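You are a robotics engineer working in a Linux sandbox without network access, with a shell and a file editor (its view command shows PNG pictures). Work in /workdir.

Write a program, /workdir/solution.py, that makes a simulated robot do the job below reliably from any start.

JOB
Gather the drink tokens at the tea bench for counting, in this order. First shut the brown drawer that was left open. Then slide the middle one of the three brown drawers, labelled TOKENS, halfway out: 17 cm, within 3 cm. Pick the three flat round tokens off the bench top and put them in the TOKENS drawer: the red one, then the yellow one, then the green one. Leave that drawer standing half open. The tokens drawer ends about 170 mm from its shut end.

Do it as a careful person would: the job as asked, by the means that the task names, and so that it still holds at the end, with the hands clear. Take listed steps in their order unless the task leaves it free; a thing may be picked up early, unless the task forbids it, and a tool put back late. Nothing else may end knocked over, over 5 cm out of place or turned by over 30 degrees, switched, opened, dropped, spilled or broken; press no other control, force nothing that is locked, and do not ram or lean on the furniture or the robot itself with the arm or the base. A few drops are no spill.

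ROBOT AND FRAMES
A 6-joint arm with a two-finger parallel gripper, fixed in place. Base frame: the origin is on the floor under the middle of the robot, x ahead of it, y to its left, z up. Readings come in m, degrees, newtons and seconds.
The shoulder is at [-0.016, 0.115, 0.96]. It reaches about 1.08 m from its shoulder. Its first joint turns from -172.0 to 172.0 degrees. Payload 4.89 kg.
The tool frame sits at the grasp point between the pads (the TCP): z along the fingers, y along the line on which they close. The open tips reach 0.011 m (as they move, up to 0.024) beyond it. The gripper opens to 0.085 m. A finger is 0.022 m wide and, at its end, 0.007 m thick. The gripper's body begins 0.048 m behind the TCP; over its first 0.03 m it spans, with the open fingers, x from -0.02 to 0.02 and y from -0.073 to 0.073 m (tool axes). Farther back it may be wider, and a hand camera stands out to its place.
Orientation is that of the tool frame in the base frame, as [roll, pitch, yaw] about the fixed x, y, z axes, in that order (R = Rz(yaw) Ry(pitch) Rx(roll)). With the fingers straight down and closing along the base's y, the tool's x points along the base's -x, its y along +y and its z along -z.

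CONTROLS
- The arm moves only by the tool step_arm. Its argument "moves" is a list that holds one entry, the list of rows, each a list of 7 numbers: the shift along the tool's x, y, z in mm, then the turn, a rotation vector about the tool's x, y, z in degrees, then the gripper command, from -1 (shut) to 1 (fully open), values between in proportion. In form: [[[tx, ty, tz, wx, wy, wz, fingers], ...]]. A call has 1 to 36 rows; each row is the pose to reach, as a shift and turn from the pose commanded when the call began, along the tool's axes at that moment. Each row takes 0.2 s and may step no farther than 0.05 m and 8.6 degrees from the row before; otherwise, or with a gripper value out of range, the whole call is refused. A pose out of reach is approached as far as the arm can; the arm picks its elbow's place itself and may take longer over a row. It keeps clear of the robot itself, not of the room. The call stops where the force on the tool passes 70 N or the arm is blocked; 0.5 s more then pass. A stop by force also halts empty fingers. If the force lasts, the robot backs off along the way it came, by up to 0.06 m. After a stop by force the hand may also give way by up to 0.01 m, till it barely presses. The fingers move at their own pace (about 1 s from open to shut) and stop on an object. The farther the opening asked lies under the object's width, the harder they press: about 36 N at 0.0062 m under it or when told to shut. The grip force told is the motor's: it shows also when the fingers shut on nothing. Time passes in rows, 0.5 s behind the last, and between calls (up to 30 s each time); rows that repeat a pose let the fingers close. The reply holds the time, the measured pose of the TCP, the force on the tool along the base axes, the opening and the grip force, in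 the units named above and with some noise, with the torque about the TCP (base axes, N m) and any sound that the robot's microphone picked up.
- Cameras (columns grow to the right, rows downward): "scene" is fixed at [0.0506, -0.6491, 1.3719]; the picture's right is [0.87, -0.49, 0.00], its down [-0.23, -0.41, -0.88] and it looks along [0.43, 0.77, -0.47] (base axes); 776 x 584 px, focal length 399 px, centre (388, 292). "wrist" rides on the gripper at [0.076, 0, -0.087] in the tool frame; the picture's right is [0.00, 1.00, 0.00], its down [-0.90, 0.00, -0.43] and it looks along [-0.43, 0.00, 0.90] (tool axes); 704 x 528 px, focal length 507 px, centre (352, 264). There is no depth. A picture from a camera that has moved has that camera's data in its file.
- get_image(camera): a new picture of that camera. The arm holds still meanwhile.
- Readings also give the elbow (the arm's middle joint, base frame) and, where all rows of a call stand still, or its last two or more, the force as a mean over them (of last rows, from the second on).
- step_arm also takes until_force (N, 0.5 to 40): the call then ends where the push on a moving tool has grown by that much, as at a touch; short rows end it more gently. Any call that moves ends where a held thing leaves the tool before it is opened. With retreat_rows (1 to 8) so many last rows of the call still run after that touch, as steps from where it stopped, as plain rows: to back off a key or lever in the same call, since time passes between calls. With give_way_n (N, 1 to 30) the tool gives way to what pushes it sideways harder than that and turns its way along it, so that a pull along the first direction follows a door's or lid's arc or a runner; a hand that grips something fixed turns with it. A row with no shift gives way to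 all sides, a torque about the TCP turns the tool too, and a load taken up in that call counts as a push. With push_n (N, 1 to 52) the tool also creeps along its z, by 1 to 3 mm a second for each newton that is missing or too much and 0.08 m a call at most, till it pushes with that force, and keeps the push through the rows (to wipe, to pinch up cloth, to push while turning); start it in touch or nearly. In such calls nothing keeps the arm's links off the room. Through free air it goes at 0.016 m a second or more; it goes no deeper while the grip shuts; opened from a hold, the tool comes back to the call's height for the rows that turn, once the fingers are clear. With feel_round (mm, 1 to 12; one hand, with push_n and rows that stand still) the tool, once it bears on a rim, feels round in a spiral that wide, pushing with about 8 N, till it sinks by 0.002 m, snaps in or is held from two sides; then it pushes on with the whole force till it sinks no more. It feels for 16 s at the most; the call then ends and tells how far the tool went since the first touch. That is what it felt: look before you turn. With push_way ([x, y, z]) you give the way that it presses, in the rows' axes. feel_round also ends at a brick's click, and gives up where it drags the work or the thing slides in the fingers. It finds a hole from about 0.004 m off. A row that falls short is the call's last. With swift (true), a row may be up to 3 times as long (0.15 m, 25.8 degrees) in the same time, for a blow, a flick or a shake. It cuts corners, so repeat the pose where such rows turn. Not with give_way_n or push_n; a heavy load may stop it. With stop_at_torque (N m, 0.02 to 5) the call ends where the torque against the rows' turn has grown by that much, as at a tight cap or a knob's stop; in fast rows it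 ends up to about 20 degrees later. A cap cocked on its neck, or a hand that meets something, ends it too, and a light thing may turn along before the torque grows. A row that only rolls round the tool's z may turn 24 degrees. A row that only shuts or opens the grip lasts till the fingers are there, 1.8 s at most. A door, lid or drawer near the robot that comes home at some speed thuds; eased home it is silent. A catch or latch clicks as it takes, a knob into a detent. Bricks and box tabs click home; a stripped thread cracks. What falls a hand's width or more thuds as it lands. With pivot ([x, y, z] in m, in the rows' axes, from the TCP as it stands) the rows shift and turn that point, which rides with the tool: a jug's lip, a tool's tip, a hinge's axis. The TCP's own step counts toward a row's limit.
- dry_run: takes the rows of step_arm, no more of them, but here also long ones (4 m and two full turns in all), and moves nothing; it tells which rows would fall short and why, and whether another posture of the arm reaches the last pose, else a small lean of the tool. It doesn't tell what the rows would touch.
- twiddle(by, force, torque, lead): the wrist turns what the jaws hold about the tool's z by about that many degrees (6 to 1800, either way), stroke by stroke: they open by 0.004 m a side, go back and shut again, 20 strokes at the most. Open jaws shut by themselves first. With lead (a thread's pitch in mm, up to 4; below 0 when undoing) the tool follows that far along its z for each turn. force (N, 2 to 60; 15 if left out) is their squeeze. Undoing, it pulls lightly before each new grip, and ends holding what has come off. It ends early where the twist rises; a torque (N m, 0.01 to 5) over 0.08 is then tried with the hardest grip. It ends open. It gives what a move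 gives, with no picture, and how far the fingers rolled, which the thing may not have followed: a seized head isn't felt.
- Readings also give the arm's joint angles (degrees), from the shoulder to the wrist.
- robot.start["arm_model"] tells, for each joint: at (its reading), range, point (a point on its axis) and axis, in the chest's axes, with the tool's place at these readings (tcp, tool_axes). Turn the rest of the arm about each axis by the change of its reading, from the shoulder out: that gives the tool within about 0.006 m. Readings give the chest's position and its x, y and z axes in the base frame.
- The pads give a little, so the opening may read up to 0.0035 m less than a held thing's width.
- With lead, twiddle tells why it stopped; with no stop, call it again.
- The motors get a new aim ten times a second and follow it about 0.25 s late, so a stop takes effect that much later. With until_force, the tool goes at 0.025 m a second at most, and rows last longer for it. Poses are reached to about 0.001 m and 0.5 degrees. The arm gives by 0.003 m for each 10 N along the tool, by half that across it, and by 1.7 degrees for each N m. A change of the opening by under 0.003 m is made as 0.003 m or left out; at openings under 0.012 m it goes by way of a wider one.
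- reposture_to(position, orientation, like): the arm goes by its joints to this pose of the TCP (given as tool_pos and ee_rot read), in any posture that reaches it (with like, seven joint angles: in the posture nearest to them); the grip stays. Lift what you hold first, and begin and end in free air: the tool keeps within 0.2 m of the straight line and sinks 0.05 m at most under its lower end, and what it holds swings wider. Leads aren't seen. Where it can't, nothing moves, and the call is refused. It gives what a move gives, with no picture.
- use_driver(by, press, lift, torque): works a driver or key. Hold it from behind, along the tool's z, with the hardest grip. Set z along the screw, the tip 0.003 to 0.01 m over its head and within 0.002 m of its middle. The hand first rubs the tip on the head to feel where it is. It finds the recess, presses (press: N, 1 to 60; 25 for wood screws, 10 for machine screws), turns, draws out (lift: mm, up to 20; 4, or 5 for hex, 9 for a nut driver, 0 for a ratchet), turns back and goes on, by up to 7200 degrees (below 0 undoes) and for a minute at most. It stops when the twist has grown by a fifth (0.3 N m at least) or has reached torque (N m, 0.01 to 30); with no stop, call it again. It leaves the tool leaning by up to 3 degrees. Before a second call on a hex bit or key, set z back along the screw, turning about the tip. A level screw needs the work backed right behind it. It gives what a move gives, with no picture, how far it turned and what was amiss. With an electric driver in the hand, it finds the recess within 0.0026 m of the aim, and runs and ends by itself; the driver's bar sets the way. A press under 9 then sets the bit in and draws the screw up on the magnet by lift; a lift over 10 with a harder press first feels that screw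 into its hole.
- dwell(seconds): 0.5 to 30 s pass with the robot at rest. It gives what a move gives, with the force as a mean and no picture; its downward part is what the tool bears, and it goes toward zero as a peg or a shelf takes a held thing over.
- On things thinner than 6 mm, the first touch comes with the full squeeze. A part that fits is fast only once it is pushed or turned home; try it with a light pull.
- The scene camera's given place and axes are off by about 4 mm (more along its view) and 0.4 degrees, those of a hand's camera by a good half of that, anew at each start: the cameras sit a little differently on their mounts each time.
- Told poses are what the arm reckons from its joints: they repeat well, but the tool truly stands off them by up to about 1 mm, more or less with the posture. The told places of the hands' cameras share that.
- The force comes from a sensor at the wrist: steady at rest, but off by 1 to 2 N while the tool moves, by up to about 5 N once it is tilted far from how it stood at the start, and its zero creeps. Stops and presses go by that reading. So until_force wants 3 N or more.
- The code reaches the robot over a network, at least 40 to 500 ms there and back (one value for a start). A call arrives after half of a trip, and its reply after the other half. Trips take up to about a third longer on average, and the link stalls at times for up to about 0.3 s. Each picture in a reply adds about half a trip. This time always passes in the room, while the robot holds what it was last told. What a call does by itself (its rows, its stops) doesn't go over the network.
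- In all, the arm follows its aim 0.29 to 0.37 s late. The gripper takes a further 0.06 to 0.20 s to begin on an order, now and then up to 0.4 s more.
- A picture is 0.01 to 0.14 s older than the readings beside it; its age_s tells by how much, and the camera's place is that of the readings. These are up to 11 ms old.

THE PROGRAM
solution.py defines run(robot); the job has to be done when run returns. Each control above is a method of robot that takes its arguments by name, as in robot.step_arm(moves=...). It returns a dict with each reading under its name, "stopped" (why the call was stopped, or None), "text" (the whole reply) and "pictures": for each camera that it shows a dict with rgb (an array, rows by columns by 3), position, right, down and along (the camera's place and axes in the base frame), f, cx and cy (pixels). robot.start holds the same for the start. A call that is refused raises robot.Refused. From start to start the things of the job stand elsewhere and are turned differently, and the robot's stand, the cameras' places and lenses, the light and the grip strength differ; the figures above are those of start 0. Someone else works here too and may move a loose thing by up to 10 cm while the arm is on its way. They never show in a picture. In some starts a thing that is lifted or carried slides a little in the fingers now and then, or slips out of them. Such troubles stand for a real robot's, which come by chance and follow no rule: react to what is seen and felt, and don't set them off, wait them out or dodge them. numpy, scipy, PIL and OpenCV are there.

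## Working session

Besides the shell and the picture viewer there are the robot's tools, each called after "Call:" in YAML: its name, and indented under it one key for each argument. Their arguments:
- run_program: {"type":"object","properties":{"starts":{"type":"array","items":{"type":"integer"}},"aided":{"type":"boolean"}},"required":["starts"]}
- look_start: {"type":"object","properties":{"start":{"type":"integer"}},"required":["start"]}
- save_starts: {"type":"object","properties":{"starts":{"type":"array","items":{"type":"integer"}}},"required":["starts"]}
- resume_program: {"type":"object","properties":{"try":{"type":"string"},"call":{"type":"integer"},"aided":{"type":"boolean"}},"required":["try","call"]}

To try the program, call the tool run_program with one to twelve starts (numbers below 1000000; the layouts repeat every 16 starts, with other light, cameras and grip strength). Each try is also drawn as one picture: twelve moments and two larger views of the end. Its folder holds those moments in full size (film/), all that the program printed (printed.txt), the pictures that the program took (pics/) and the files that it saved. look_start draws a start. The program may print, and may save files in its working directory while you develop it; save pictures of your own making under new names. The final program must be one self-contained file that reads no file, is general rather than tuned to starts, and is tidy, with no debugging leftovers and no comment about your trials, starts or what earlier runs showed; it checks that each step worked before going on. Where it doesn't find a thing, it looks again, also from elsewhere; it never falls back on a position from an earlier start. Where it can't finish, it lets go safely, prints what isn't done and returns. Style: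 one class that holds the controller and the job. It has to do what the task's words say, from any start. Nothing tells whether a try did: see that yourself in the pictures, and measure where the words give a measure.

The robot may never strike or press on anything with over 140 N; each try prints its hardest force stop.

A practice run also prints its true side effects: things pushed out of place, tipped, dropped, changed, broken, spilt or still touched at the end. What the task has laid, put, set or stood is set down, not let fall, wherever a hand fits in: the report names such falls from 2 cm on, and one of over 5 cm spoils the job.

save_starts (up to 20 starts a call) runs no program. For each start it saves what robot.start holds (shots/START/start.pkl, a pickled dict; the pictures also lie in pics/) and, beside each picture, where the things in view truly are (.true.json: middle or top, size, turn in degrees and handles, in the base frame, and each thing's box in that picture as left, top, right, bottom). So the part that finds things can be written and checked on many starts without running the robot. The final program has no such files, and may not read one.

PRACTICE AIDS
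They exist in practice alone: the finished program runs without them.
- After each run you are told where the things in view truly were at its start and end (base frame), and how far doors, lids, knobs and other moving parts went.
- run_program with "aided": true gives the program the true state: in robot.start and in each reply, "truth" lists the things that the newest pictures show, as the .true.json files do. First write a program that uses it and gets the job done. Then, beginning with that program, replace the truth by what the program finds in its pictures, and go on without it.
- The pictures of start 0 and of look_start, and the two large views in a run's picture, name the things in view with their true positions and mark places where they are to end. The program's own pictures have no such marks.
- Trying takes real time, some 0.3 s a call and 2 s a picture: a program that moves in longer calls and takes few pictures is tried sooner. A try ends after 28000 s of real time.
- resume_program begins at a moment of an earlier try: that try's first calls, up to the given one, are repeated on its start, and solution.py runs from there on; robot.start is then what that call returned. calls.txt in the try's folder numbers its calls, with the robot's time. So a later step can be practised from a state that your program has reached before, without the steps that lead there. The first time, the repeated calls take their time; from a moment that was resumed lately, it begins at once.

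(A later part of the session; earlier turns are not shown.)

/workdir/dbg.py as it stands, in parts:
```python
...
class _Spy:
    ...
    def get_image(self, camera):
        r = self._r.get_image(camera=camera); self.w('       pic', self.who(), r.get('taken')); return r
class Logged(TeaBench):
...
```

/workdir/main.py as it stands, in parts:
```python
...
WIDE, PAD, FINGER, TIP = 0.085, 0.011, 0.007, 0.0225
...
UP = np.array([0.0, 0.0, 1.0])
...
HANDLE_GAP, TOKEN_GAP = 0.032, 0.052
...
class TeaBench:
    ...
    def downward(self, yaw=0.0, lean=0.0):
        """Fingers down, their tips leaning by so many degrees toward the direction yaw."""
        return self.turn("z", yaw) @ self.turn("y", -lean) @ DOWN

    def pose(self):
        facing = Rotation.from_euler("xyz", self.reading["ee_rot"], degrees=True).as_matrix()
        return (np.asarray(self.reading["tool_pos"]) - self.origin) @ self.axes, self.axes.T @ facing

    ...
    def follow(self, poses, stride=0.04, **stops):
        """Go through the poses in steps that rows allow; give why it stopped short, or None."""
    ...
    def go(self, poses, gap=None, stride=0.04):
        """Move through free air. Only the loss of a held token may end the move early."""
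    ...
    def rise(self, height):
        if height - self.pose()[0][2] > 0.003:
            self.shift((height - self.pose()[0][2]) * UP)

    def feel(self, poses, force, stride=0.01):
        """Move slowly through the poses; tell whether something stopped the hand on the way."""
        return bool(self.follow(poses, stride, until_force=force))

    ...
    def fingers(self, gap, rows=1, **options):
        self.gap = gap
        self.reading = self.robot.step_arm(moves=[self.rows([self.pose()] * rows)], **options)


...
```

Call:
resume_program:
  try: "006_start7"
  call: 44
  aided: true

```text
start 7: the program crashed; ended at 147 s after 44 calls; force stops 0; side effects: none; picture: runs/009_start7/film.png
truly, at the start (base frame, m): spoons drawer middle [0.678, 0.271, 0.764], slid to 0.15 (shut 0.0, open 0.336); tokens drawer middle [0.828, -0.18, 0.764], slid to 0.0 (shut 0.0, open 0.336); drink token middle [0.694, 0.004, 0.922], turned 50.0 degrees; drink token middle [0.758, -0.128, 0.922], turned 40.0 degrees; drink token middle [0.707, -0.303, 0.922], turned 86.0 degrees
truly, at the end (base frame, m): spoons drawer middle [0.828, 0.271, 0.764], slid to 0.0 (shut 0.0, open 0.336); tokens drawer middle [0.643, -0.18, 0.764], slid to 0.1855 (shut 0.0, open 0.336); drink token middle [0.686, -0.003, 0.922], turned 100.0 degrees; inside of the tokens drawer top [0.688, -0.18, 0.725], turned 0.0 degrees; drink token middle [0.758, -0.128, 0.922], turned 40.0 degrees; drink token middle [0.707, -0.303, 0.922], turned 86.0 degrees; drink token middle [0.673, -0.061, 0.727], turned 79.0 degrees; drink token middle [0.673, -0.099, 0.727], turned -118.0 degrees; drink token middle [0.671, -0.166, 0.727], turned -119.0 degrees; drink token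 middle [0.672, -0.211, 0.727], turned 174.0 degrees; drink token middle [0.67, -0.275, 0.727], turned -22.0 degrees; tea glass middle [0.96, -0.23, 0.966], turned 150.0 degrees; drink token middle [0.673, -0.321, 0.727], turned -145.0 degrees; coffee pot middle [1.049, 0.011, 0.972], turned -80.0 degrees; coffee pot middle [1.048, -0.115, 0.978], turned -85.0 degrees
truly, parts that move: spoons drawer slides from 0 (shut) to 336 (open) mm: 150 at the start, -0 to 150.2 on the way, 0 at the end; tokens drawer slides from 0 (shut) to 336 (open) mm: 0 at the start, 0 to 185.5 on the way, 185.5 at the end; coffee cupboard door turns from 0 (shut) to 110 (open) degrees: 0 at the start, 0 to 0 on the way, 0 at the end; tea cupboard door turns from 0 (shut) to 110 (open) degrees: 0 at the start, 0 to 0 on the way, 0 at the end
lifted 89.1 rel [ 0.   0.3 22.2] at [ 54. 184.  14.] 0.0311
turned 91.6 rel [-2.3  7.7 38.8] at [ 49. 184.   2.] 0.0
lifted 102.7 rel [-0.1  0.2 21.8] at [ 49. 184.  15.] 0.0311
turned 108.1 rel [-0.8  2.4 41.5] at [ 30. 182.   2.] 0.0
lifted 122.6 rel [-0.3 -0.5 22.1] at [ 30. 181.  15.] 0.0317
turned 128.1 rel [-0.8  0.1 22.1] at [ 29. 182.  21.] 0.0317
would fall short: row 7 (row 7: joint 6 at its end (1 is at the shoulder); short by 0.003 m and 8.0 degrees; another posture of the arm reaches the last pose)
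level 134.2 rel [-2.2 -0.3 21.9] at [ 30. 181.  24.] 0.0311
[-22.8, 44.1, 0.0, 133.8, 261.7, 66.9, 175.1]
stood 137.8 rel [-1.6 -0.1 21.6] at [ 30. 181.  16.] 0.0311
open 139.7 rel [-14.    3.1  39.4] at [ 46. 177.   2.] 0.0367
regripped 143.7 rel [-15.4   3.3  26.8] at [ 46. 177.   2.] 0.0
Traceback (most recent call last):
  File "solution.py", line 691, in run
    t.go([at([0.04, y, 0.03], H) for H in Hs[::-1]] + [at([0.04, y, 0.02], t.downward(-90)), at([0.04, y, 0.02], t.downward(0))]); rel('upright')
    ~~~~^^^^^^^^^^^^^^^^^^^^^^^^^^^^^^^^^^^^^^^^^^^^^^^^^^^^^^^^^^^^^^^^^^^^^^^^^^^^^^^^^^^^^^^^^^^^^^^^^^^^^^^^^^^^^^^^^^^^^^^^^
  File "solution.py", line 592, in go
    stopped = self.follow(poses, stride)
  File "solution.py", line 583, in follow
    self.reading = self.robot.step_arm(moves=[self.rows(steps[first:first + 36])], **stops)
                   ~~~~~~~~~~~~~~~~~~~^^^^^^^^^^^^^^^^^^^^^^^^^^^^^^^^^^^^^^^^^^^^^^^^^^^^^
  File "solution.py", line 637, in step_arm
    r = self._r.step_arm(moves=moves, **k)
Refused: row 1 steps farther than a row can; nothing moved
```

```bash
cd /workdir && cat > ex8.py <<'E'


def run(robot):
    spy = _Spy(robot); t = spy.job = Logged(spy)
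    t.origin = np.array([0.64, -0.18, 0.92]); t.gap = TOKEN_GAP
    def truth():
        r = robot.get_image(camera='wrist')
        g = [x for x in r['truth'] if x['name'] == 'tea glass']
        return g[0] if g else None
    def rel(tag):
        p, R = t.pose(); g = truth(); c = np.array(g['centre']) - t.origin
        print(tag, t.reading['clock'], 'rel', np.round((c - p) @ R * 1000, 1), 'at', np.round(c * 1000), t.reading['finger_gap'], (t.reading['stopped'] or '')[:40])
    t.rise(0.15)
    F = t.downward(-14, 35)
    c = np.array([0.96, -0.23, 0.966]) - t.origin
    t.go([(c + 0.02 * UP - 0.14 * F[:, 2], F)], WIDE); print(truth())
    t.feel([(c + 0.02 * UP, F)], 5); t.fingers(0.0); rel('gripped')
    t.follow([(t.pose()[0] + 0.015 * UP, F)], 0.005); rel('lifted')
    z = t.pose()[0][2]
    for x, y in ((0.24, -0.03), (0.2, 0.05), (0.2, 0.25), (0.2, 0.05), (0.2, 0.25), (0.2, 0.05)):
        t.follow([(np.array([x, y, z]), F)], 0.03); rel('carried')
E
cat main.py dbg.py ex8.py > solution.py
```

```text
(no output)
```

Call:
resume_program:
  try: "006_start7"
  call: 44
  aided: true

```text
start 7: the program ran to its end; ended at 108 s after 20 calls; force stops 0; side effects: tea glass was pushed out of place; tea glass is still touched; picture: runs/010_start7/film.png
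truly, at the start (base frame, m): spoons drawer middle [0.678, 0.271, 0.764], slid to 0.15 (shut 0.0, open 0.336); tokens drawer middle [0.828, -0.18, 0.764], slid to 0.0 (shut 0.0, open 0.336); drink token middle [0.694, 0.004, 0.922], turned 50.0 degrees; drink token middle [0.758, -0.128, 0.922], turned 40.0 degrees; drink token middle [0.707, -0.303, 0.922], turned 86.0 degrees
truly, at the end (base frame, m): spoons drawer middle [0.828, 0.271, 0.764], slid to 0.0 (shut 0.0, open 0.336); tokens drawer middle [0.643, -0.18, 0.764], slid to 0.1855 (shut 0.0, open 0.336); drink token middle [0.694, 0.004, 0.922], turned 50.0 degrees; inside of the tokens drawer top [0.688, -0.18, 0.725], turned 0.0 degrees; drink token middle [0.758, -0.128, 0.922], turned 40.0 degrees; drink token middle [0.707, -0.303, 0.922], turned 86.0 degrees; tea glass middle [0.84, -0.13, 0.981], turned 150.0 degrees; coffee pot middle [1.048, -0.115, 0.978], turned -85.0 degrees; coffee pot middle [1.049, 0.011, 0.972], turned -80.0 degrees; steel jug middle [1.093, -0.256, 0.98], turned -160.0 degrees; drink token middle [0.673, -0.099, 0.727], turned -118.0 degrees; drink token middle [0.671, -0.166, 0.727], turned -119.0 degrees; drink token middle [0.673, -0.061, 0.727], turned 79.0 degrees; drink token middle [0.672, -0.211, 0.727], turned 174.0 degrees; drink token middle [0.67, -0.275, 0.727], turned -22.0 degrees; drink token middle [0.673, -0.321, 0.727], turned -145.0 degrees
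truly, parts that move: spoons drawer slides from 0 (shut) to 336 (open) mm: 150 at the start, 0 to 150 on the way, 0 at the end; tokens drawer slides from 0 (shut) to 336 (open) mm: 0 at the start, 0 to 185.5 on the way, 185.5 at the end; mill crank turns from 0 (shut) to 360 (open) degrees: -0 at the start, -0 to -0 on the way, -0 at the end; tea plunger slides from 0 (shut) to 12 (open) mm: -0 at the start, -0 to -0 on the way, -0 at the end; grind dial turns from 0 (shut) to 90 (open) degrees: -0 at the start, -0 to -0 on the way, -0 at the end; sugar plunger slides from 0 (shut) to 12 (open) mm: -0 at the start, -0 to -0 on the way, -0 at the end
{'name': 'tea glass', 'centre': [0.96, -0.23, 0.966], 'size': [0.062, 0.062, 0.092], 'yaw': 150.0, 'tilt': 0, 'foot_top_z': [0.92, 1.012]}
gripped 89.9 rel [11.7  0.4 16.2] at [320. -50.  46.] 0.058 
lifted 92.0 rel [11.7  0.4 15.5] at [320. -50.  61.] 0.058 
carried 94.0 rel [11.2 -0.2 16.4] at [240. -30.  61.] 0.058 
carried 96.0 rel [11.6  0.4 15.8] at [199.  50.  61.] 0.058 
carried 98.8 rel [11.8 -0.1 15.9] at [201. 250.  60.] 0.058 
carried 101.6 rel [11.2  0.1 15.8] at [199.  50.  62.] 0.058 
carried 104.3 rel [11.7  0.4 15.5] at [199. 251.  61.] 0.058 
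carried 107.2 rel [11.7 -0.1 16. ] at [200.  50.  61.] 0.058
```

```bash
cd /workdir && cat main.py
```

```text
"""Shut the open drawer, half open the TOKENS drawer and put the three tokens in it.

Once the drawers are found, all places are in the bench frame: its origin is on the
front edge of the bench top above the middle drawer, x runs into the bench, z is up.
"""
from itertools import combinations

import numpy as np
from scipy import ndimage
from scipy.optimize import least_squares
from scipy.spatial.transform import Rotation

# The hand (m): its widest opening, half a pad's width, a finger's thickness, and
# how far the tips of the half shut fingers reach beyond the TCP.
WIDE, PAD, FINGER, TIP = 0.085, 0.011, 0.007, 0.0225
DOWN = np.diag([-1.0, 1.0, -1.0])
UP = np.array([0.0, 0.0, 1.0])

# The furniture and the tokens (m, bench frame).
HANDLE_X, HANDLE_Z, BAR_RADIUS = 0.010, -0.158, 0.005
FRONT_X, FLOOR_Z = 0.040, -0.195
TOKEN_WIDTH, TOKEN_HEIGHT = 0.032, 0.004
COLOURS = ("red", "yellow", "green")

# Finger openings round a handle and round a token, the hand's distance from a handle
# while it looks at it, and the TCP's height with the tips on the bench and in a carry.
HANDLE_GAP, TOKEN_GAP = 0.032, 0.052
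STAND_OFF = 0.09
TOUCH_Z, CARRY_Z = 0.0212, 0.038

# The hand passes between the bench's edge and the drawer's front only in the upper
# part of the allowed 0.14 to 0.20 m, leaning, and with its camera turned along the gap.
OPENING, OPENING_SLACK = 0.188, 0.007
SLOT_LEAN = 9
SLOT_PATH = ((-0.079, CARRY_Z, 46), (-0.079, -0.050, 46), (-0.078, -0.108, 46),
             (-0.073, -0.122, 55), (-0.073, -0.158, 55))  # x, z, yaw
SET_DOWN_X, SET_DOWN_Y = -0.077, (-0.115, 0.148)

# Millimetre grids (x, y) for top views of the bench top and of the drawer's floor.
BENCH_GRID = np.arange(-0.02, 0.34, 0.001), np.arange(-0.6, 0.6, 0.001)
FLOOR_GRID = np.arange(-0.120, 0.04, 0.001), np.arange(-0.205, 0.205, 0.001)


class TeaBench:
    def __init__(self, robot):
        self.robot = robot
        self.reading = robot.start
        self.gap = WIDE
        self.origin, self.axes = np.zeros(3), np.eye(3)
        self.bow = self.bow_shape()
        self.spare_handle = None  # of the drawer that was left open
        self.opening = 0.0
        self.opening_bias = None  # opening as felt, less opening as seen
        self.contents = None  # top view of the TOKENS drawer, one map for each colour
        self.tokens = {}  # where each token was last seen on the bench

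    # ---------------------------------------------------------------- the job

    def do_job(self):
        steps = [("find the three drawers", self.find_drawers),
                 ("shut the open drawer", self.shut_open_drawer),
                 ("slide the TOKENS drawer halfway out", self.open_tokens_drawer)]
        steps += [(f"put the {colour} token in the drawer", lambda c=colour: self.stow(c))
                  for colour in COLOURS]
        steps += [("draw the hand clear", lambda: self.rise(0.2))]
        for done, (_, step) in enumerate(steps):
            try:
                step()
            except (RuntimeError, self.robot.Refused) as trouble:
                print(f"Stopped: {trouble}.")
                print("Not done: " + "; ".join(name for name, _ in steps[done:]) + ".")
                self.give_up()
                return
        print(f"Done. The TOKENS drawer stands {self.opening * 1000:.0f} mm open.")

    def give_up(self):
        """Lay a held token back on the bench and lift the hand away."""
        try:
            self.rise(CARRY_Z)
            if self.holds_token():
                self.go([([0.05, self.pose()[0][1], CARRY_Z], DOWN)])
                self.lay_on_bench()
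            self.rise(0.2)
        except (RuntimeError, self.robot.Refused) as trouble:
            print(f"The hand is not clear: {trouble}.")

    def find_drawers(self):
        """Look along the bench for three handles in a row, and set up the bench frame."""
        rounds = (((0.37, 1.10, 20), ((0.30, 0), (0.13, 0), (-0.04, 0), (-0.21, -15), (-0.38, -15))),
                  ((0.40, 1.16, 12), ((-0.50, -20), (-0.28, -10), (-0.10, 0), (0.20, 0), (0.45, 10))))
        sightings = []
        for (x, z, lean), stations in rounds:
            for y, yaw in stations:
                station = [([x, y, z], self.downward(yaw, lean))]
                if self.in_reach(station):
                    self.go(station, WIDE)
                    sightings += self.handles_in(self.look())
            row = self.handle_row(sightings)
            if row is not None:
                inward = self.turn("z", np.median(row[:, 3]))[:, 0]
                right, middle, left = row[:, :3]
                opened, shut = sorted((left, right), key=lambda handle: handle @ inward)
                self.set_frame(middle, shut)
                self.spare_handle = (opened - self.origin) @ self.axes
                return
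        raise RuntimeError("three drawer handles in a row were not found")

    def shut_open_drawer(self):
        for force in (20, 30, 40):
            handle, facing = self.approach_handle(self.spare_handle)
            home, travel = False, 0.0
            try:
                if self.grip_handle(handle, facing):
                    way = HANDLE_X - handle[0]
                    travel = self.slide(way - 0.025) if way > 0.03 else 0.0
                    start = self.pose()[0]
                    home = self.feel_along([0.05, 0, 0], force, stride=0.003)
                    travel += self.pose()[0][0] - start[0]
            finally:
                self.leave_handle()
            self.spare_handle = self.sight_handle(handle + [travel, 0, 0])
            if home and self.spare_handle[0] > HANDLE_X - 0.015:
                return
        raise RuntimeError("the open drawer does not go home")

    def open_tokens_drawer(self):
        handle, facing = self.approach_handle(self.tokens_handle())
        self.set_frame(handle, self.spare_handle)
        self.feel_front(facing)
        self.adjust_opening(facing)
        self.view_drawer()
        self.keep_opening()

    def stow(self, colour):
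        """Bring one token from the bench into the drawer, picking it up anew if it slips."""
        for _ in range(8):
            before, lane = self.contents, self.free_lane()
            self.pick(colour)
            if not self.carry_to_edge(colour, lane):
                print(f"The {colour} token slipped while over the bench.")
                continue
            if not self.set_down(lane):
                print(f"The {colour} token slipped out on its way into the drawer.")
            for side in (0.0, -0.06, 0.06):
                self.view_drawer(side)
                if self.has_gained(before[colour], self.contents[colour]):
                    self.tokens.pop(colour, None)
                    self.keep_opening()
                    return
            self.keep_opening()
        raise RuntimeError(f"the {colour} token keeps slipping")

    # ---------------------------------------------------------------- drawers

    def set_frame(self, middle, shut):
        """Put the bench frame on the middle handle, square to its line to another shut one."""
        along = (shut - middle) * np.sign(shut[1] - middle[1])
        middle = self.origin + self.axes @ middle
        self.axes = self.axes @ self.turn("z", np.degrees(np.arctan2(-along[0], along[1])))
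        self.origin = middle - self.axes @ [HANDLE_X, 0, HANDLE_Z]

    def tokens_handle(self):
        return np.array([HANDLE_X - self.opening, 0, HANDLE_Z])

    def approach_handle(self, handle):
        """Stand off from a handle, fingers across its bar; give its place and the hand's facing."""
        self.rise(0.05)
        on_the_left = (self.origin + self.axes @ handle)[1] > 0.05
        for slant in (0, -20, 20) if on_the_left else (30, 40, 20, 0):
            facing = self.downward(0, 52) @ self.turn("z", 90) @ self.turn("y", slant)
            stand = handle - STAND_OFF * facing[:, 2]
            path = [([stand[0], stand[1], 0.05], facing), (stand, facing)]
            if self.in_reach(path + [(handle, facing)]):
                self.go(path, HANDLE_GAP)
                return self.sight_handle(handle), facing
        raise RuntimeError("a drawer's handle is out of reach")

    def feel_front(self, facing):
        """Touch the shut drawer's front with a fingertip, to fix the bench frame's x."""
        lead = np.abs(facing[0]) @ [PAD, HANDLE_GAP / 2 + FINGER, TIP]
        handle = self.tokens_handle()
        self.go([(handle - 0.04 * facing[:, 2], facing)])
        touched = self.feel([(handle + 0.015 * facing[:, 2], facing)], 5, stride=0.003)
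        error = self.pose()[0][0] + lead - FRONT_X
        if not touched or abs(error) > 0.012:
            self.leave_handle()
            raise RuntimeError("the drawer's front is not where it was seen")
        self.origin = self.origin + self.axes @ [error, 0, 0]

    def grip_handle(self, handle, facing):
        self.feel([(handle - 0.008 * facing[:, 2], facing)], 10)
        self.fingers(0.0, rows=6, give_way_n=4)
        return self.holds_handle()

    def holds_handle(self):
        return abs(self.reading["finger_gap"] - 2 * BAR_RADIUS) < 0.004

    def slide(self, way):
        """Move the held drawer along its runners; give how far the hand went."""
        start, facing = self.pose()
        self.follow([(start + [way, 0, 0], facing)], stride=0.012)
        return self.pose()[0][0] - start[0]

    def leave_handle(self):
        self.fingers(HANDLE_GAP)
        place, facing = self.pose()
        self.follow([(place - (STAND_OFF - 0.008) * facing[:, 2], facing)])

    def adjust_opening(self, facing):
        try:
            if self.grip_handle(self.tokens_handle(), facing):
                self.opening -= self.slide(self.opening - OPENING)
        finally:
            self.leave_handle()

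    def keep_opening(self):
        """Set the TOKENS drawer right by its handle if it was seen to stand off its mark."""
        corrections = 0
        while abs(self.opening - OPENING) > OPENING_SLACK:
            if corrections == 3:
                raise RuntimeError("the TOKENS drawer does not stay half open")
            corrections += 1
            self.adjust_opening(self.approach_handle(self.tokens_handle())[1])
            self.view_drawer()

    def view_drawer(self, side=0.0):
        """Look down on the TOKENS drawer: how far out it stands and what lies in it."""
        self.rise(0.06)
        self.go([([-0.08, side, 0.10], self.downward(0, -10))], WIDE)
        view = self.look()
        seen = HANDLE_X - self.sight_handle(self.tokens_handle(), view, within=0.25)[0]
        if self.opening_bias is None and abs(self.opening - seen) < 0.012:
            self.opening_bias = self.opening - seen
        self.opening = seen + (self.opening_bias or 0.0)
        xs, ys = FLOOR_GRID
        floor = self.top_view(view, xs + OPENING - self.opening, ys, FLOOR_Z + TOKEN_HEIGHT / 2)
        floor = np.log(floor + 10)
        cast = np.median(floor - floor.mean(axis=2, keepdims=True), axis=(0, 1))
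        self.contents = self.tints(floor - cast)

    def free_lane(self):
        """The y at which a token can be set down farthest from those in the drawer."""
        xs, ys = FLOOR_GRID
        taken = ndimage.binary_opening(np.max(list(self.contents.values()), axis=0) > 0.1, iterations=2)
        row = np.searchsorted(xs, SET_DOWN_X + self.opening - OPENING)
        room = np.minimum(ndimage.distance_transform_edt(~taken)[row], 40) - 5 * np.abs(ys)
        allowed = (ys > SET_DOWN_Y[0]) & (ys < SET_DOWN_Y[1])
        return ys[allowed][room[allowed].argmax()]

    @staticmethod
    def has_gained(before, after):
        """Whether a patch of colour, a third of a token at least, is new in the drawer."""
        new = ndimage.binary_opening(after - ndimage.maximum_filter(before, 5) > 0.07, iterations=2)
        return new.sum() > np.pi * (TOKEN_WIDTH * 500) ** 2 / 3

    # ---------------------------------------------------------------- tokens

    def find_token(self, colour):
        """Look where the token was last seen, else over the bench, and then from close by."""
        stations = [(0.0, y, 5) for y in (0.0, 0.2, -0.2)]
        stations += [(-0.08, y, 25) for y in (-0.35, -0.1, 0.1, 0.35)]
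        self.rise(0.06)
        while True:
            if colour in self.tokens:
                token = self.tokens.pop(colour)
                grip, facing, _ = self.plan_grasp(token)
                self.go([(grip + 0.05 * facing[:, 0] - 0.08 * facing[:, 2] + 0.02 * UP, facing)], WIDE)
                token = self.sight_token(colour)
                if token is not None:
                    return token
            if not stations:
                raise RuntimeError(f"the {colour} token was not found on the bench")
            x, y, lean = stations.pop(0)
            station = [([x, y, 0.21], self.downward(0, lean))]
            if self.in_reach(station):
                self.go(station, WIDE)
                self.sight_token(colour)

    def plan_grasp(self, token):
        """TCP place, facing and lean that take a token by its rim, clear of its neighbours."""
        outward = token + self.origin @ self.axes
        radial = np.degrees(np.arctan2(outward[1], outward[0]))
        others = [other - token for other in self.tokens.values()
                  if np.linalg.norm(other - token) > TOKEN_WIDTH / 2]
        footprint = np.array([PAD, TOKEN_GAP / 2 + FINGER]) + TOKEN_WIDTH / 2 + 0.006

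        def crowding(yaw):
            offsets = [np.abs(other @ self.turn("z", yaw))[:2] for other in others]
            return sum(max(0.0, min(footprint - offset)) for offset in offsets)

        yaw = min(radial + np.array([0, 30, -30, 60, -60, 90]), key=crowding)
        for lean in (0, 12, 22, 32):
            facing = self.downward(radial if lean else yaw, lean)
            grip = token - facing @ [PAD - 0.003 if lean else 0.0, 0, TOUCH_Z - TOKEN_HEIGHT / 2]
            spare = 0.01 * self.turn("z", radial)[:, 0]
            if self.in_reach([(grip + spare + 0.02 * UP, facing), (grip + spare, facing)]):
                return grip, facing, lean
        raise RuntimeError("a token is out of reach")

    def pick(self, colour):
        """End with the token held just above the bench. It may be moved meanwhile."""
        token = None
        for _ in range(10):
            if token is None:
                token = self.find_token(colour)
            grip, facing, lean = self.plan_grasp(token)
            self.go([(grip + 0.02 * UP, facing)], TOKEN_GAP)
            aimed, token = token, self.sight_token(colour)
            if token is None or np.linalg.norm(token - aimed) > 0.008:
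                continue
            if self.pinch(colour, token, grip + token - aimed, facing, lean):
                if not lean:
                    return
                self.bring_nearer(colour)
            token = None
        raise RuntimeError(f"the {colour} token could not be picked up")

    def pinch(self, colour, token, grip, facing, lean):
        """Go down round the token till the tips touch the bench, shut the fingers and lift."""
        self.go([(grip + 0.011 * UP, facing)])
        touched = self.feel_along(-0.022 * UP, 4, stride=0.002)
        height = self.pose()[0][2]
        seen = self.sight_token(colour)
        if not touched or seen is None or np.linalg.norm(seen - token) > 0.004:
            return False
        if not lean:
            self.origin = self.origin + (height - TOUCH_Z) * UP
        self.shift(0.0015 * UP)
        self.fingers(0.0)
        if self.holds_token():
            self.shift((CARRY_Z - self.pose()[0][2]) * UP, stride=0.005)
        if self.holds_token():
            return True
        self.fingers(TOKEN_GAP)
        return False

    def bring_nearer(self, colour):
        """Lay a token that only a leaning hand reaches down again, closer to the drawer."""
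        way = [0.05, 0, CARRY_Z] - self.pose()[0]
        self.shift(way * min(1.0, 0.12 / np.linalg.norm(way)), stride=0.02)
        self.tokens[colour] = self.under_fingers()
        self.lay_on_bench()

    def lay_on_bench(self):
        if self.holds_token():
            self.feel_along(-0.03 * UP, 4, stride=0.002)
            self.shift(0.001 * UP)
        self.fingers(TOKEN_GAP)

    def carry_to_edge(self, colour, lane):
        """Carry the token low over the bench to the edge; tell whether it is still held."""
        self.go([([0.035, lane, CARRY_Z], self.slot_facing(SLOT_PATH[0][2]))], stride=0.03)
        self.tokens[colour] = self.under_fingers()
        return self.holds_token()

    def set_down(self, lane):
        """Take the token through the gap and let go on the floor; false if it slipped out."""
        for offset in (0.0, -0.004, 0.004):
            path = [(np.array([x + offset, lane, z]), self.slot_facing(yaw)) for x, z, yaw in SLOT_PATH]
            try:
                self.go(path[:2], stride=0.025)
                caught = self.holds_token() and self.feel(path[2:], 5)
                landed = self.holds_token() and not caught and self.feel_along(-0.02 * UP, 4, stride=0.002)
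                if not self.holds_token():
                    return False
                if landed:
                    self.shift(0.001 * UP)
                    self.fingers(TOKEN_WIDTH + 0.009)
                    return True
            finally:
                self.climb_out(path)
        raise RuntimeError("the hand does not get down into the drawer")

    def climb_out(self, path):
        for offset in (0.0, 0.003, -0.003):
            height = self.pose()[0][2]
            way = [(place + [offset, 0, 0], facing) for place, facing in path[:0:-1] if place[2] > height]
            if not way or not self.feel(way, 8):
                self.rise(CARRY_Z)
                return
        raise RuntimeError("the hand is caught in the drawer")

    def slot_facing(self, yaw):
        return self.turn("y", SLOT_LEAN) @ self.downward(yaw)

    def holds_token(self):
        return self.gap == 0.0 and abs(self.reading["finger_gap"] - TOKEN_WIDTH) < 0.006

    def under_fingers(self):
        place, facing = self.pose()
        return np.append((place + TIP * facing[:, 2])[:2], TOKEN_HEIGHT / 2)

    # ---------------------------------------------------------------- seeing

    def look(self):
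        """A wrist picture, with its camera given in the bench frame."""
        view = dict(self.robot.get_image(camera="wrist")["pictures"]["wrist"])
        view["position"] = np.asarray(view["position"]) - self.origin
        for name in ("position", "right", "down", "along"):
            view[name] = np.asarray(view[name]) @ self.axes
        return view

    @staticmethod
    def project(view, points):
        offset = points - view["position"]
        depth = np.maximum(offset @ view["along"], 1e-3)
        return (view["cx"] + view["f"] * (offset @ view["right"]) / depth,
                view["cy"] + view["f"] * (offset @ view["down"]) / depth, depth)

    def top_view(self, view, xs, ys, z):
        """The picture as it falls on a level grid; black where the grid is out of view."""
        u, v, _ = self.project(view, np.stack(np.meshgrid(xs, ys, [z], indexing="ij"), -1)[:, :, 0])
        planes = [ndimage.map_coordinates(view["rgb"][..., k].astype(float), [v - 0.5, u - 0.5], order=1)
                  for k in range(3)]
        return ndimage.gaussian_filter(np.stack(planes, -1), (0.7, 0.7, 0))

    @staticmethod
    def tints(rgb):
        r, g, b = np.moveaxis(rgb, -1, 0)
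        return {"red": r - np.maximum(g, b), "yellow": np.minimum(r, g) - b, "green": g - np.maximum(r, b)}

    def sight_token(self, colour):
        """Note all tokens in a new picture; give the place of this one, or None."""
        found = self.tokens_in(self.look())
        self.tokens.update(found)
        return found.get(colour)

    def tokens_in(self, view):
        """The place of the clearest token-sized disc of each colour on the bench top."""
        xs, ys = BENCH_GRID
        rgb = self.top_view(view, xs, ys, TOKEN_HEIGHT / 2)
        chroma = np.ptp(rgb, axis=2)
        masks = [chroma > level for level in (22, 32, 45, 65, 90)]
        masks += [chroma + rgb.max(axis=2) > level for level in (130, 170, 210)]
        discs = {}
        for mask in masks:
            labels, _ = ndimage.label(ndimage.binary_fill_holes(mask))
            for label, box in enumerate(ndimage.find_objects(labels), 1):
                if not all(25 < side.stop - side.start < 50 for side in box):
                    continue
                cells = np.argwhere(labels[box] == label) + [box[0].start, box[1].start]
                short, long = 4 * np.sqrt(np.linalg.eigvalsh(np.cov(cells.T)))
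                is_disc = 29 < short < 36 and long < 42 and len(cells) > 0.99 * np.pi * short * long / 4
                place = np.append(cells.mean(axis=0) / 1000 + [xs[0], ys[0]], TOKEN_HEIGHT / 2)
                tints = self.tints(rgb[tuple(cells.T)].mean(axis=0))
                colour = max(tints, key=tints.get)
                if is_disc and place[0] > 0 and tints[colour] > 15:
                    discs.setdefault(colour, []).append((tints[colour], place))
        found = {}
        for colour, hits in discs.items():
            best = max(hits, key=lambda hit: hit[0])[1]
            found[colour] = np.median([p for _, p in hits if np.linalg.norm(p - best) < 0.01], axis=0)
        return found

    @staticmethod
    def bow_shape(half=0.045, bend=0.012, leg=0.028):
        """Points along the middle of a bow handle, from the middle of its bar."""
        arc = np.linspace(0, np.pi / 2, 9)
        x = np.r_[np.zeros(14), bend * (1 - np.cos(arc)), np.linspace(bend, leg, 8)]
        y = np.r_[np.linspace(0, half - bend, 14), half - bend + bend * np.sin(arc), np.full(8, half)]
        return np.c_[np.r_[x, x], np.r_[y, -y], np.zeros(2 * len(x))]

    @staticmethod
    def brass_mask(rgb):
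        """Pixels yellower than their surroundings, with the highlights that run between them."""
        rgb = ndimage.gaussian_filter(rgb.astype(float), (1, 1, 0)) + 8

        def excess(plane):
            around = ndimage.median_filter(plane[::8, ::8], 11)
            return plane - ndimage.zoom(around, np.divide(plane.shape, around.shape), order=1)

        brass = excess(np.log(rgb[..., 1] / rgb[..., 2])) > 0.22
        shine = (excess(np.log(rgb[..., 1])) > 0.7) & ndimage.binary_dilation(brass, iterations=3)
        return ndimage.binary_fill_holes(ndimage.binary_closing(brass | shine, iterations=3))

    def handles_in(self, view):
        """Each brass bow handle that is wholly in the picture, as x, y, z and yaw."""
        labels, _ = ndimage.label(self.brass_mask(view["rgb"]))
        handles = []
        for label, box in enumerate(ndimage.find_objects(labels), 1):
            large = max(side.stop - side.start for side in box) > 40
            whole = all(5 < side.start and side.stop < size - 5 for side, size in zip(box, labels.shape))
            if large and whole:
                handle = self.fit_handle(view, labels == label)
                if handle is not None:
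                    handles.append(handle)
        return handles

    def fit_handle(self, view, blob):
        """Lay the bow's outline over a blob, and give its place if the two agree."""
        v, u = np.nonzero(ndimage.binary_dilation(blob, iterations=6))
        step = len(u) // 1500 + 1
        inside, u, v = blob[v, u][::step], u[::step] + 0.5, v[::step] + 0.5

        def bow_at(place):
            return self.project(view, place[:3] + self.bow @ self.turn("z", place[3]).T)

        def outline(place):
            bow_u, bow_v, depth = bow_at(place)
            within = view["f"] * BAR_RADIUS / depth - np.hypot(u[:, None] - bow_u, v[:, None] - bow_v)
            return np.clip(0.5 + within.max(axis=1) / 4, 0, 1)

        def size_ratio(place):
            bow_u, bow_v, _ = bow_at(place)
            return abs(np.log((bow_u.var() + bow_v.var()) / (u[inside].var() + v[inside].var()))) / 2

        ray = (view["along"] + (u[inside].mean() - view["cx"]) / view["f"] * view["right"]
               + (v[inside].mean() - view["cy"]) / view["f"] * view["down"])
        guesses = [np.append(view["position"] + depth * ray - self.bow.mean(axis=0), 0.0)
                   for depth in np.geomspace(0.12, 1.0, 45)]
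        place = least_squares(lambda p: outline(p) - inside, min(guesses, key=size_ratio),
                              x_scale=[0.002, 0.002, 0.002, 2], max_nfev=40).x
        covered = outline(place) > 0.5
        overlap = (covered & inside).sum() / (covered | inside).sum()
        return place if overlap > 0.7 and size_ratio(place) < 0.2 and abs(place[3]) < 35 else None

    def sight_handle(self, expected, view=None, within=0.04):
        """The place of the handle nearest to where one is expected; looks again from nearby."""
        start, facing = self.pose()
        for offset in (None, [-0.02, 0, 0.02], [-0.02, 0.03, 0.02], [-0.02, -0.03, 0.04]):
            if offset is not None:
                self.follow([(start + offset, facing)])
            if offset is not None or view is None:
                view = self.look()
            near = [h[:3] for h in self.handles_in(view) if np.linalg.norm(h[:3] - expected) < within]
            if near:
                if offset is not None:
                    self.follow([(start, facing)])
                return min(near, key=lambda handle: np.linalg.norm(handle - expected))
        raise RuntimeError("a drawer's handle was lost from sight")

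    @staticmethod
    def handle_row(sightings):
        """The most often seen three handles in an even row, from right to left, or None."""
        groups = []
        for sighting in sorted(sightings, key=lambda handle: handle[1]):
            group = next((g for g in groups if np.linalg.norm(g[0][:3] - sighting[:3]) < 0.06), None)
            if group is None:
                groups.append([sighting])
            else:
                group.append(sighting)
        for three in sorted(combinations(groups, 3), key=lambda three: -sum(map(len, three))):
            row = np.array([np.median(group, axis=0) for group in three])
            spacing = np.diff(row[:, 1])
            if np.ptp(row[:, 2]) < 0.03 and np.ptp(spacing) < 0.1 and spacing.min() > 0.2:
                return row
        return None

    # ---------------------------------------------------------------- moving

    @staticmethod
    def turn(axis, degrees):
        return Rotation.from_euler(axis, degrees, degrees=True).as_matrix()

    def downward(self, yaw=0.0, lean=0.0):
        """Fingers down, their tips leaning by so many degrees toward the direction yaw."""
        return self.turn("z", yaw) @ self.turn("y", -lean) @ DOWN

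    def pose(self):
        facing = Rotation.from_euler("xyz", self.reading["ee_rot"], degrees=True).as_matrix()
        return (np.asarray(self.reading["tool_pos"]) - self.origin) @ self.axes, self.axes.T @ facing

    def rows(self, poses):
        start, facing = self.pose()
        return [[*((np.asarray(place) - start) @ facing * 1000).tolist(),
                 *Rotation.from_matrix(facing.T @ turned).as_rotvec(degrees=True).tolist(),
                 2 * self.gap / WIDE - 1] for place, turned in poses]

    def in_reach(self, poses):
        return "every row is in reach" in self.robot.dry_run(moves=[self.rows(poses)])["text"]

    def follow(self, poses, stride=0.04, **stops):
        """Go through the poses in steps that rows allow; give why it stopped short, or None."""
        steps, (start, facing) = [], self.pose()
        for place, turned in poses:
            way = np.asarray(place) - start
            swing = Rotation.from_matrix(facing.T @ turned).as_rotvec()
            count = int(max(np.linalg.norm(way) / stride, np.degrees(np.linalg.norm(swing)) / 7)) + 1
            steps += [(start + way * part, facing @ Rotation.from_rotvec(swing * part).as_matrix())
                      for part in np.arange(1, count + 1) / count]
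            start, facing = start + way, turned
        for first in range(0, len(steps), 36):
            self.reading = self.robot.step_arm(moves=[self.rows(steps[first:first + 36])], **stops)
            if self.reading["stopped"]:
                break
        return self.reading["stopped"]

    def go(self, poses, gap=None, stride=0.04):
        """Move through free air. Only the loss of a held token may end the move early."""
        held = self.holds_token()
        self.gap = self.gap if gap is None else gap
        stopped = self.follow(poses, stride)
        if held and not self.holds_token():
            return
        if not stopped and np.linalg.norm(self.pose()[0] - poses[-1][0]) > 0.003:
            stopped = self.follow(poses[-1:], stride)
        if stopped or np.linalg.norm(self.pose()[0] - poses[-1][0]) > 0.02:
            raise RuntimeError(f"the arm did not get where it was sent ({stopped or 'out of reach'})")

    def shift(self, way, stride=0.04):
        place, facing = self.pose()
        self.go([(place + way, facing)], stride=stride)

    def rise(self, height):
        if height - self.pose()[0][2] > 0.003:
            self.shift((height - self.pose()[0][2]) * UP)

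    def feel(self, poses, force, stride=0.01):
        """Move slowly through the poses; tell whether something stopped the hand on the way."""
        return bool(self.follow(poses, stride, until_force=force))

    def feel_along(self, way, force, stride):
        place, facing = self.pose()
        return self.feel([(place + way, facing)], force, stride)

    def fingers(self, gap, rows=1, **options):
        self.gap = gap
        self.reading = self.robot.step_arm(moves=[self.rows([self.pose()] * rows)], **options)


def run(robot):
    TeaBench(robot).do_job()
```

```bash
cd /workdir && cat dbg.py && ls runs && ls runs/008_start2 && cat util.py && cat data.py && cat /tmp/f.py
```

```text
import sys as _sys
class _Spy:
    def __init__(self, robot):
        self._r = robot; self.start = robot.start; self.Refused = robot.Refused; self.f = open('log.txt', 'w'); self.job = None
    def who(self):
        n = []; f = _sys._getframe(2)
        while f and f.f_code.co_name not in ('do_job', 'run'):
            if f.f_code.co_name not in ('follow', 'go', 'feel', 'feel_along', 'look', '<lambda>', 'shift'): n.append(f.f_code.co_name)
            f = f.f_back
        return '<'.join(n[:3])
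    def w(self, *a): print(*a, file=self.f, flush=True)
    def step_arm(self, moves, **k):
        r = self._r.step_arm(moves=moves, **k)
        p = (np.array(r['tool_pos']) - self.job.origin) @ self.job.axes
        self.w(f"{r['clock']:6.1f}", self.who(), len(moves[0]), k or '', np.round(p * 1000, 1).tolist(), r['ee_rot'], 'F', r['force'], 'gap', r['finger_gap'], (r['stopped'] or '')[:48], *[l for l in r['text'].split('\n') if 'sound' in l or 'hear' in l or 'thud' in l])
        return r
    def dry_run(self, moves):
        r = self._r.dry_run(moves=moves)
        if 'every row is in reach' not in r['text']: self.w('       dry', self.who(), r['text'][:200].replace('\n', ' '))
        return r
    def get_image(self, camera):
        r = self._r.get_image(camera=camera); self.w('       pic', self.who(), r.get('taken')); return r
class Logged(TeaBench):
    def sight_token(self, colour):
        r = super().sight_token(colour); self.robot.w('         token', colour, None if r is None else np.round(r[:2] * 1000, 1).tolist(), None if r is None else np.round((self.origin + self.axes @ r), 4).tolist()); return r
    def sight_handle(self, *a, **k):
        r = super().sight_handle(*a, **k); self.robot.w('         handle', np.round(r * 1000, 1).tolist()); return r
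    def view_drawer(self, side=0.0):
        super().view_drawer(side); self.robot.w('         opening', round(self.opening, 4), 'bias', self.opening_bias, 'origin', np.round(self.origin, 4).tolist(), 'yaw', round(np.degrees(np.arcsin(self.axes[1, 0])), 2), 'lane', round(self.free_lane(), 3))
    def has_gained(self, before, after):
        new = ndimage.binary_opening(after - ndimage.maximum_filter(before, 5) > 0.07, iterations=2)
        self.robot.w('         gain', int(new.sum()), round(float(np.median(after[new])), 2) if new.any() else 0)
        return super().has_gained(before, after)
def run(robot):
    spy = _Spy(robot); spy.job = Logged(spy); spy.job.do_job()
002_start0
003_start0
004_start0
005_start0
006_start1
006_start2
006_start3
006_start4
006_start5
006_start6
006_start7
006_start8
007_start7
008_start2
009_start7
010_start7
calls.txt
film
film.png
log.txt
pics
printed.txt
solution.py
import pickle, json, numpy as np
from PIL import Image
def load(s):
    return pickle.load(open(f'shots/{s}/start.pkl','rb'))
def ray(c,u,v):
    return np.array(c['along'])+(u-c['cx'])/c['f']*np.array(c['right'])+(v-c['cy'])/c['f']*np.array(c['down'])
def hit(c,u,v,ax,val):
    r=ray(c,u,v); p=np.array(c['position']); return p+r*(val-p[ax])/r[ax]
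def proj(c,P):
    d=np.array(P)-np.array(c['position']); z=d@np.array(c['along'])
    return np.stack([c['cx']+c['f']*(d@np.array(c['right']))/z, c['cy']+c['f']*(d@np.array(c['down']))/z],-1)
def loadpic(path):
    c=json.load(open(path.replace('.png','.json'))); c={k:(np.array(v) if isinstance(v,list) else v) for k,v in c.items()}
    c['rgb']=np.array(Image.open(path).convert('RGB')); return c
def crop(c,box,scale=4,gamma=0.6):
    a=c['rgb'][box[1]:box[3],box[0]:box[2]]
    a=(255*(a/255.)**gamma).astype(np.uint8)
    return Image.fromarray(a).resize((a.shape[1]*scale,a.shape[0]*scale),Image.BICUBIC)
import json,glob,numpy as np
from util import *
def run6(s):
    L=json.load(open(f'runs/006_start{s}/log.json'))
    pics=sorted(glob.glob(f'runs/006_start{s}/pics/*_wrist.png'))[1:]
    out=[]
    for l,p in zip(L,pics):
        c=loadpic(p); c['tag']=l['tag']; c['truth']=l['truth']; c['path']=p; out.append(c)
    return out
from data import *
import main, types, time
def mk():
    r=types.SimpleNamespace(start={}); return main.TeaBench(r)
def inframe(t,c):
    v=dict(c); v['position']=c['position']-t.origin
    for n in ('position','right','down','along'): v[n]=v[n]@t.axes
    return v
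for s in range(1,9):
    P=run6(s); t=mk()
    h=np.array([x for x in P[7]['truth'] if x['name']=='tokens drawer'][0]['handles'][0])
    S=[x for c in P[:5] for x in t.handles_in(c)]
    row=t.handle_row(S)
    print(s,len(S),np.round((row[:,:3]-h-[[0,-.451,0],[0,0,0],[-.15,.451,0]])*1000,1).tolist(),np.round(row[:,3],1))
    print('   close',[np.round((x[:3]-h-o)*1000,1).tolist() for c,o in zip(P[5:9],([-.15,.451,0],[0,.451,0],[0,0,0],[-.185,0,0])) for x in t.handles_in(c)])
    t.set_frame(h,h+[0,.451,0])
    for i,c in enumerate(P):
        if c['tag'] not in('sweep','near','hover','down','lost'): continue
        F=t.tokens_in(inframe(t,c))
        for x in c['truth']:
            if x['name']=='drink token' and x['centre'][2]>0.9:
                u,v=proj(c,x['centre'])
                if not any(np.linalg.norm(p+t.origin-x['centre'])<0.01 for p in F.values()) and 40<u<664 and 30<v<500: print('   miss',i,c['tag'],round(u),round(v))
        for k,p in F.items():
            if not any(np.linalg.norm(p+t.origin-x['centre'])<0.01 for x in c['truth'] if 'centre' in x): print('   false',i,k,p)
```

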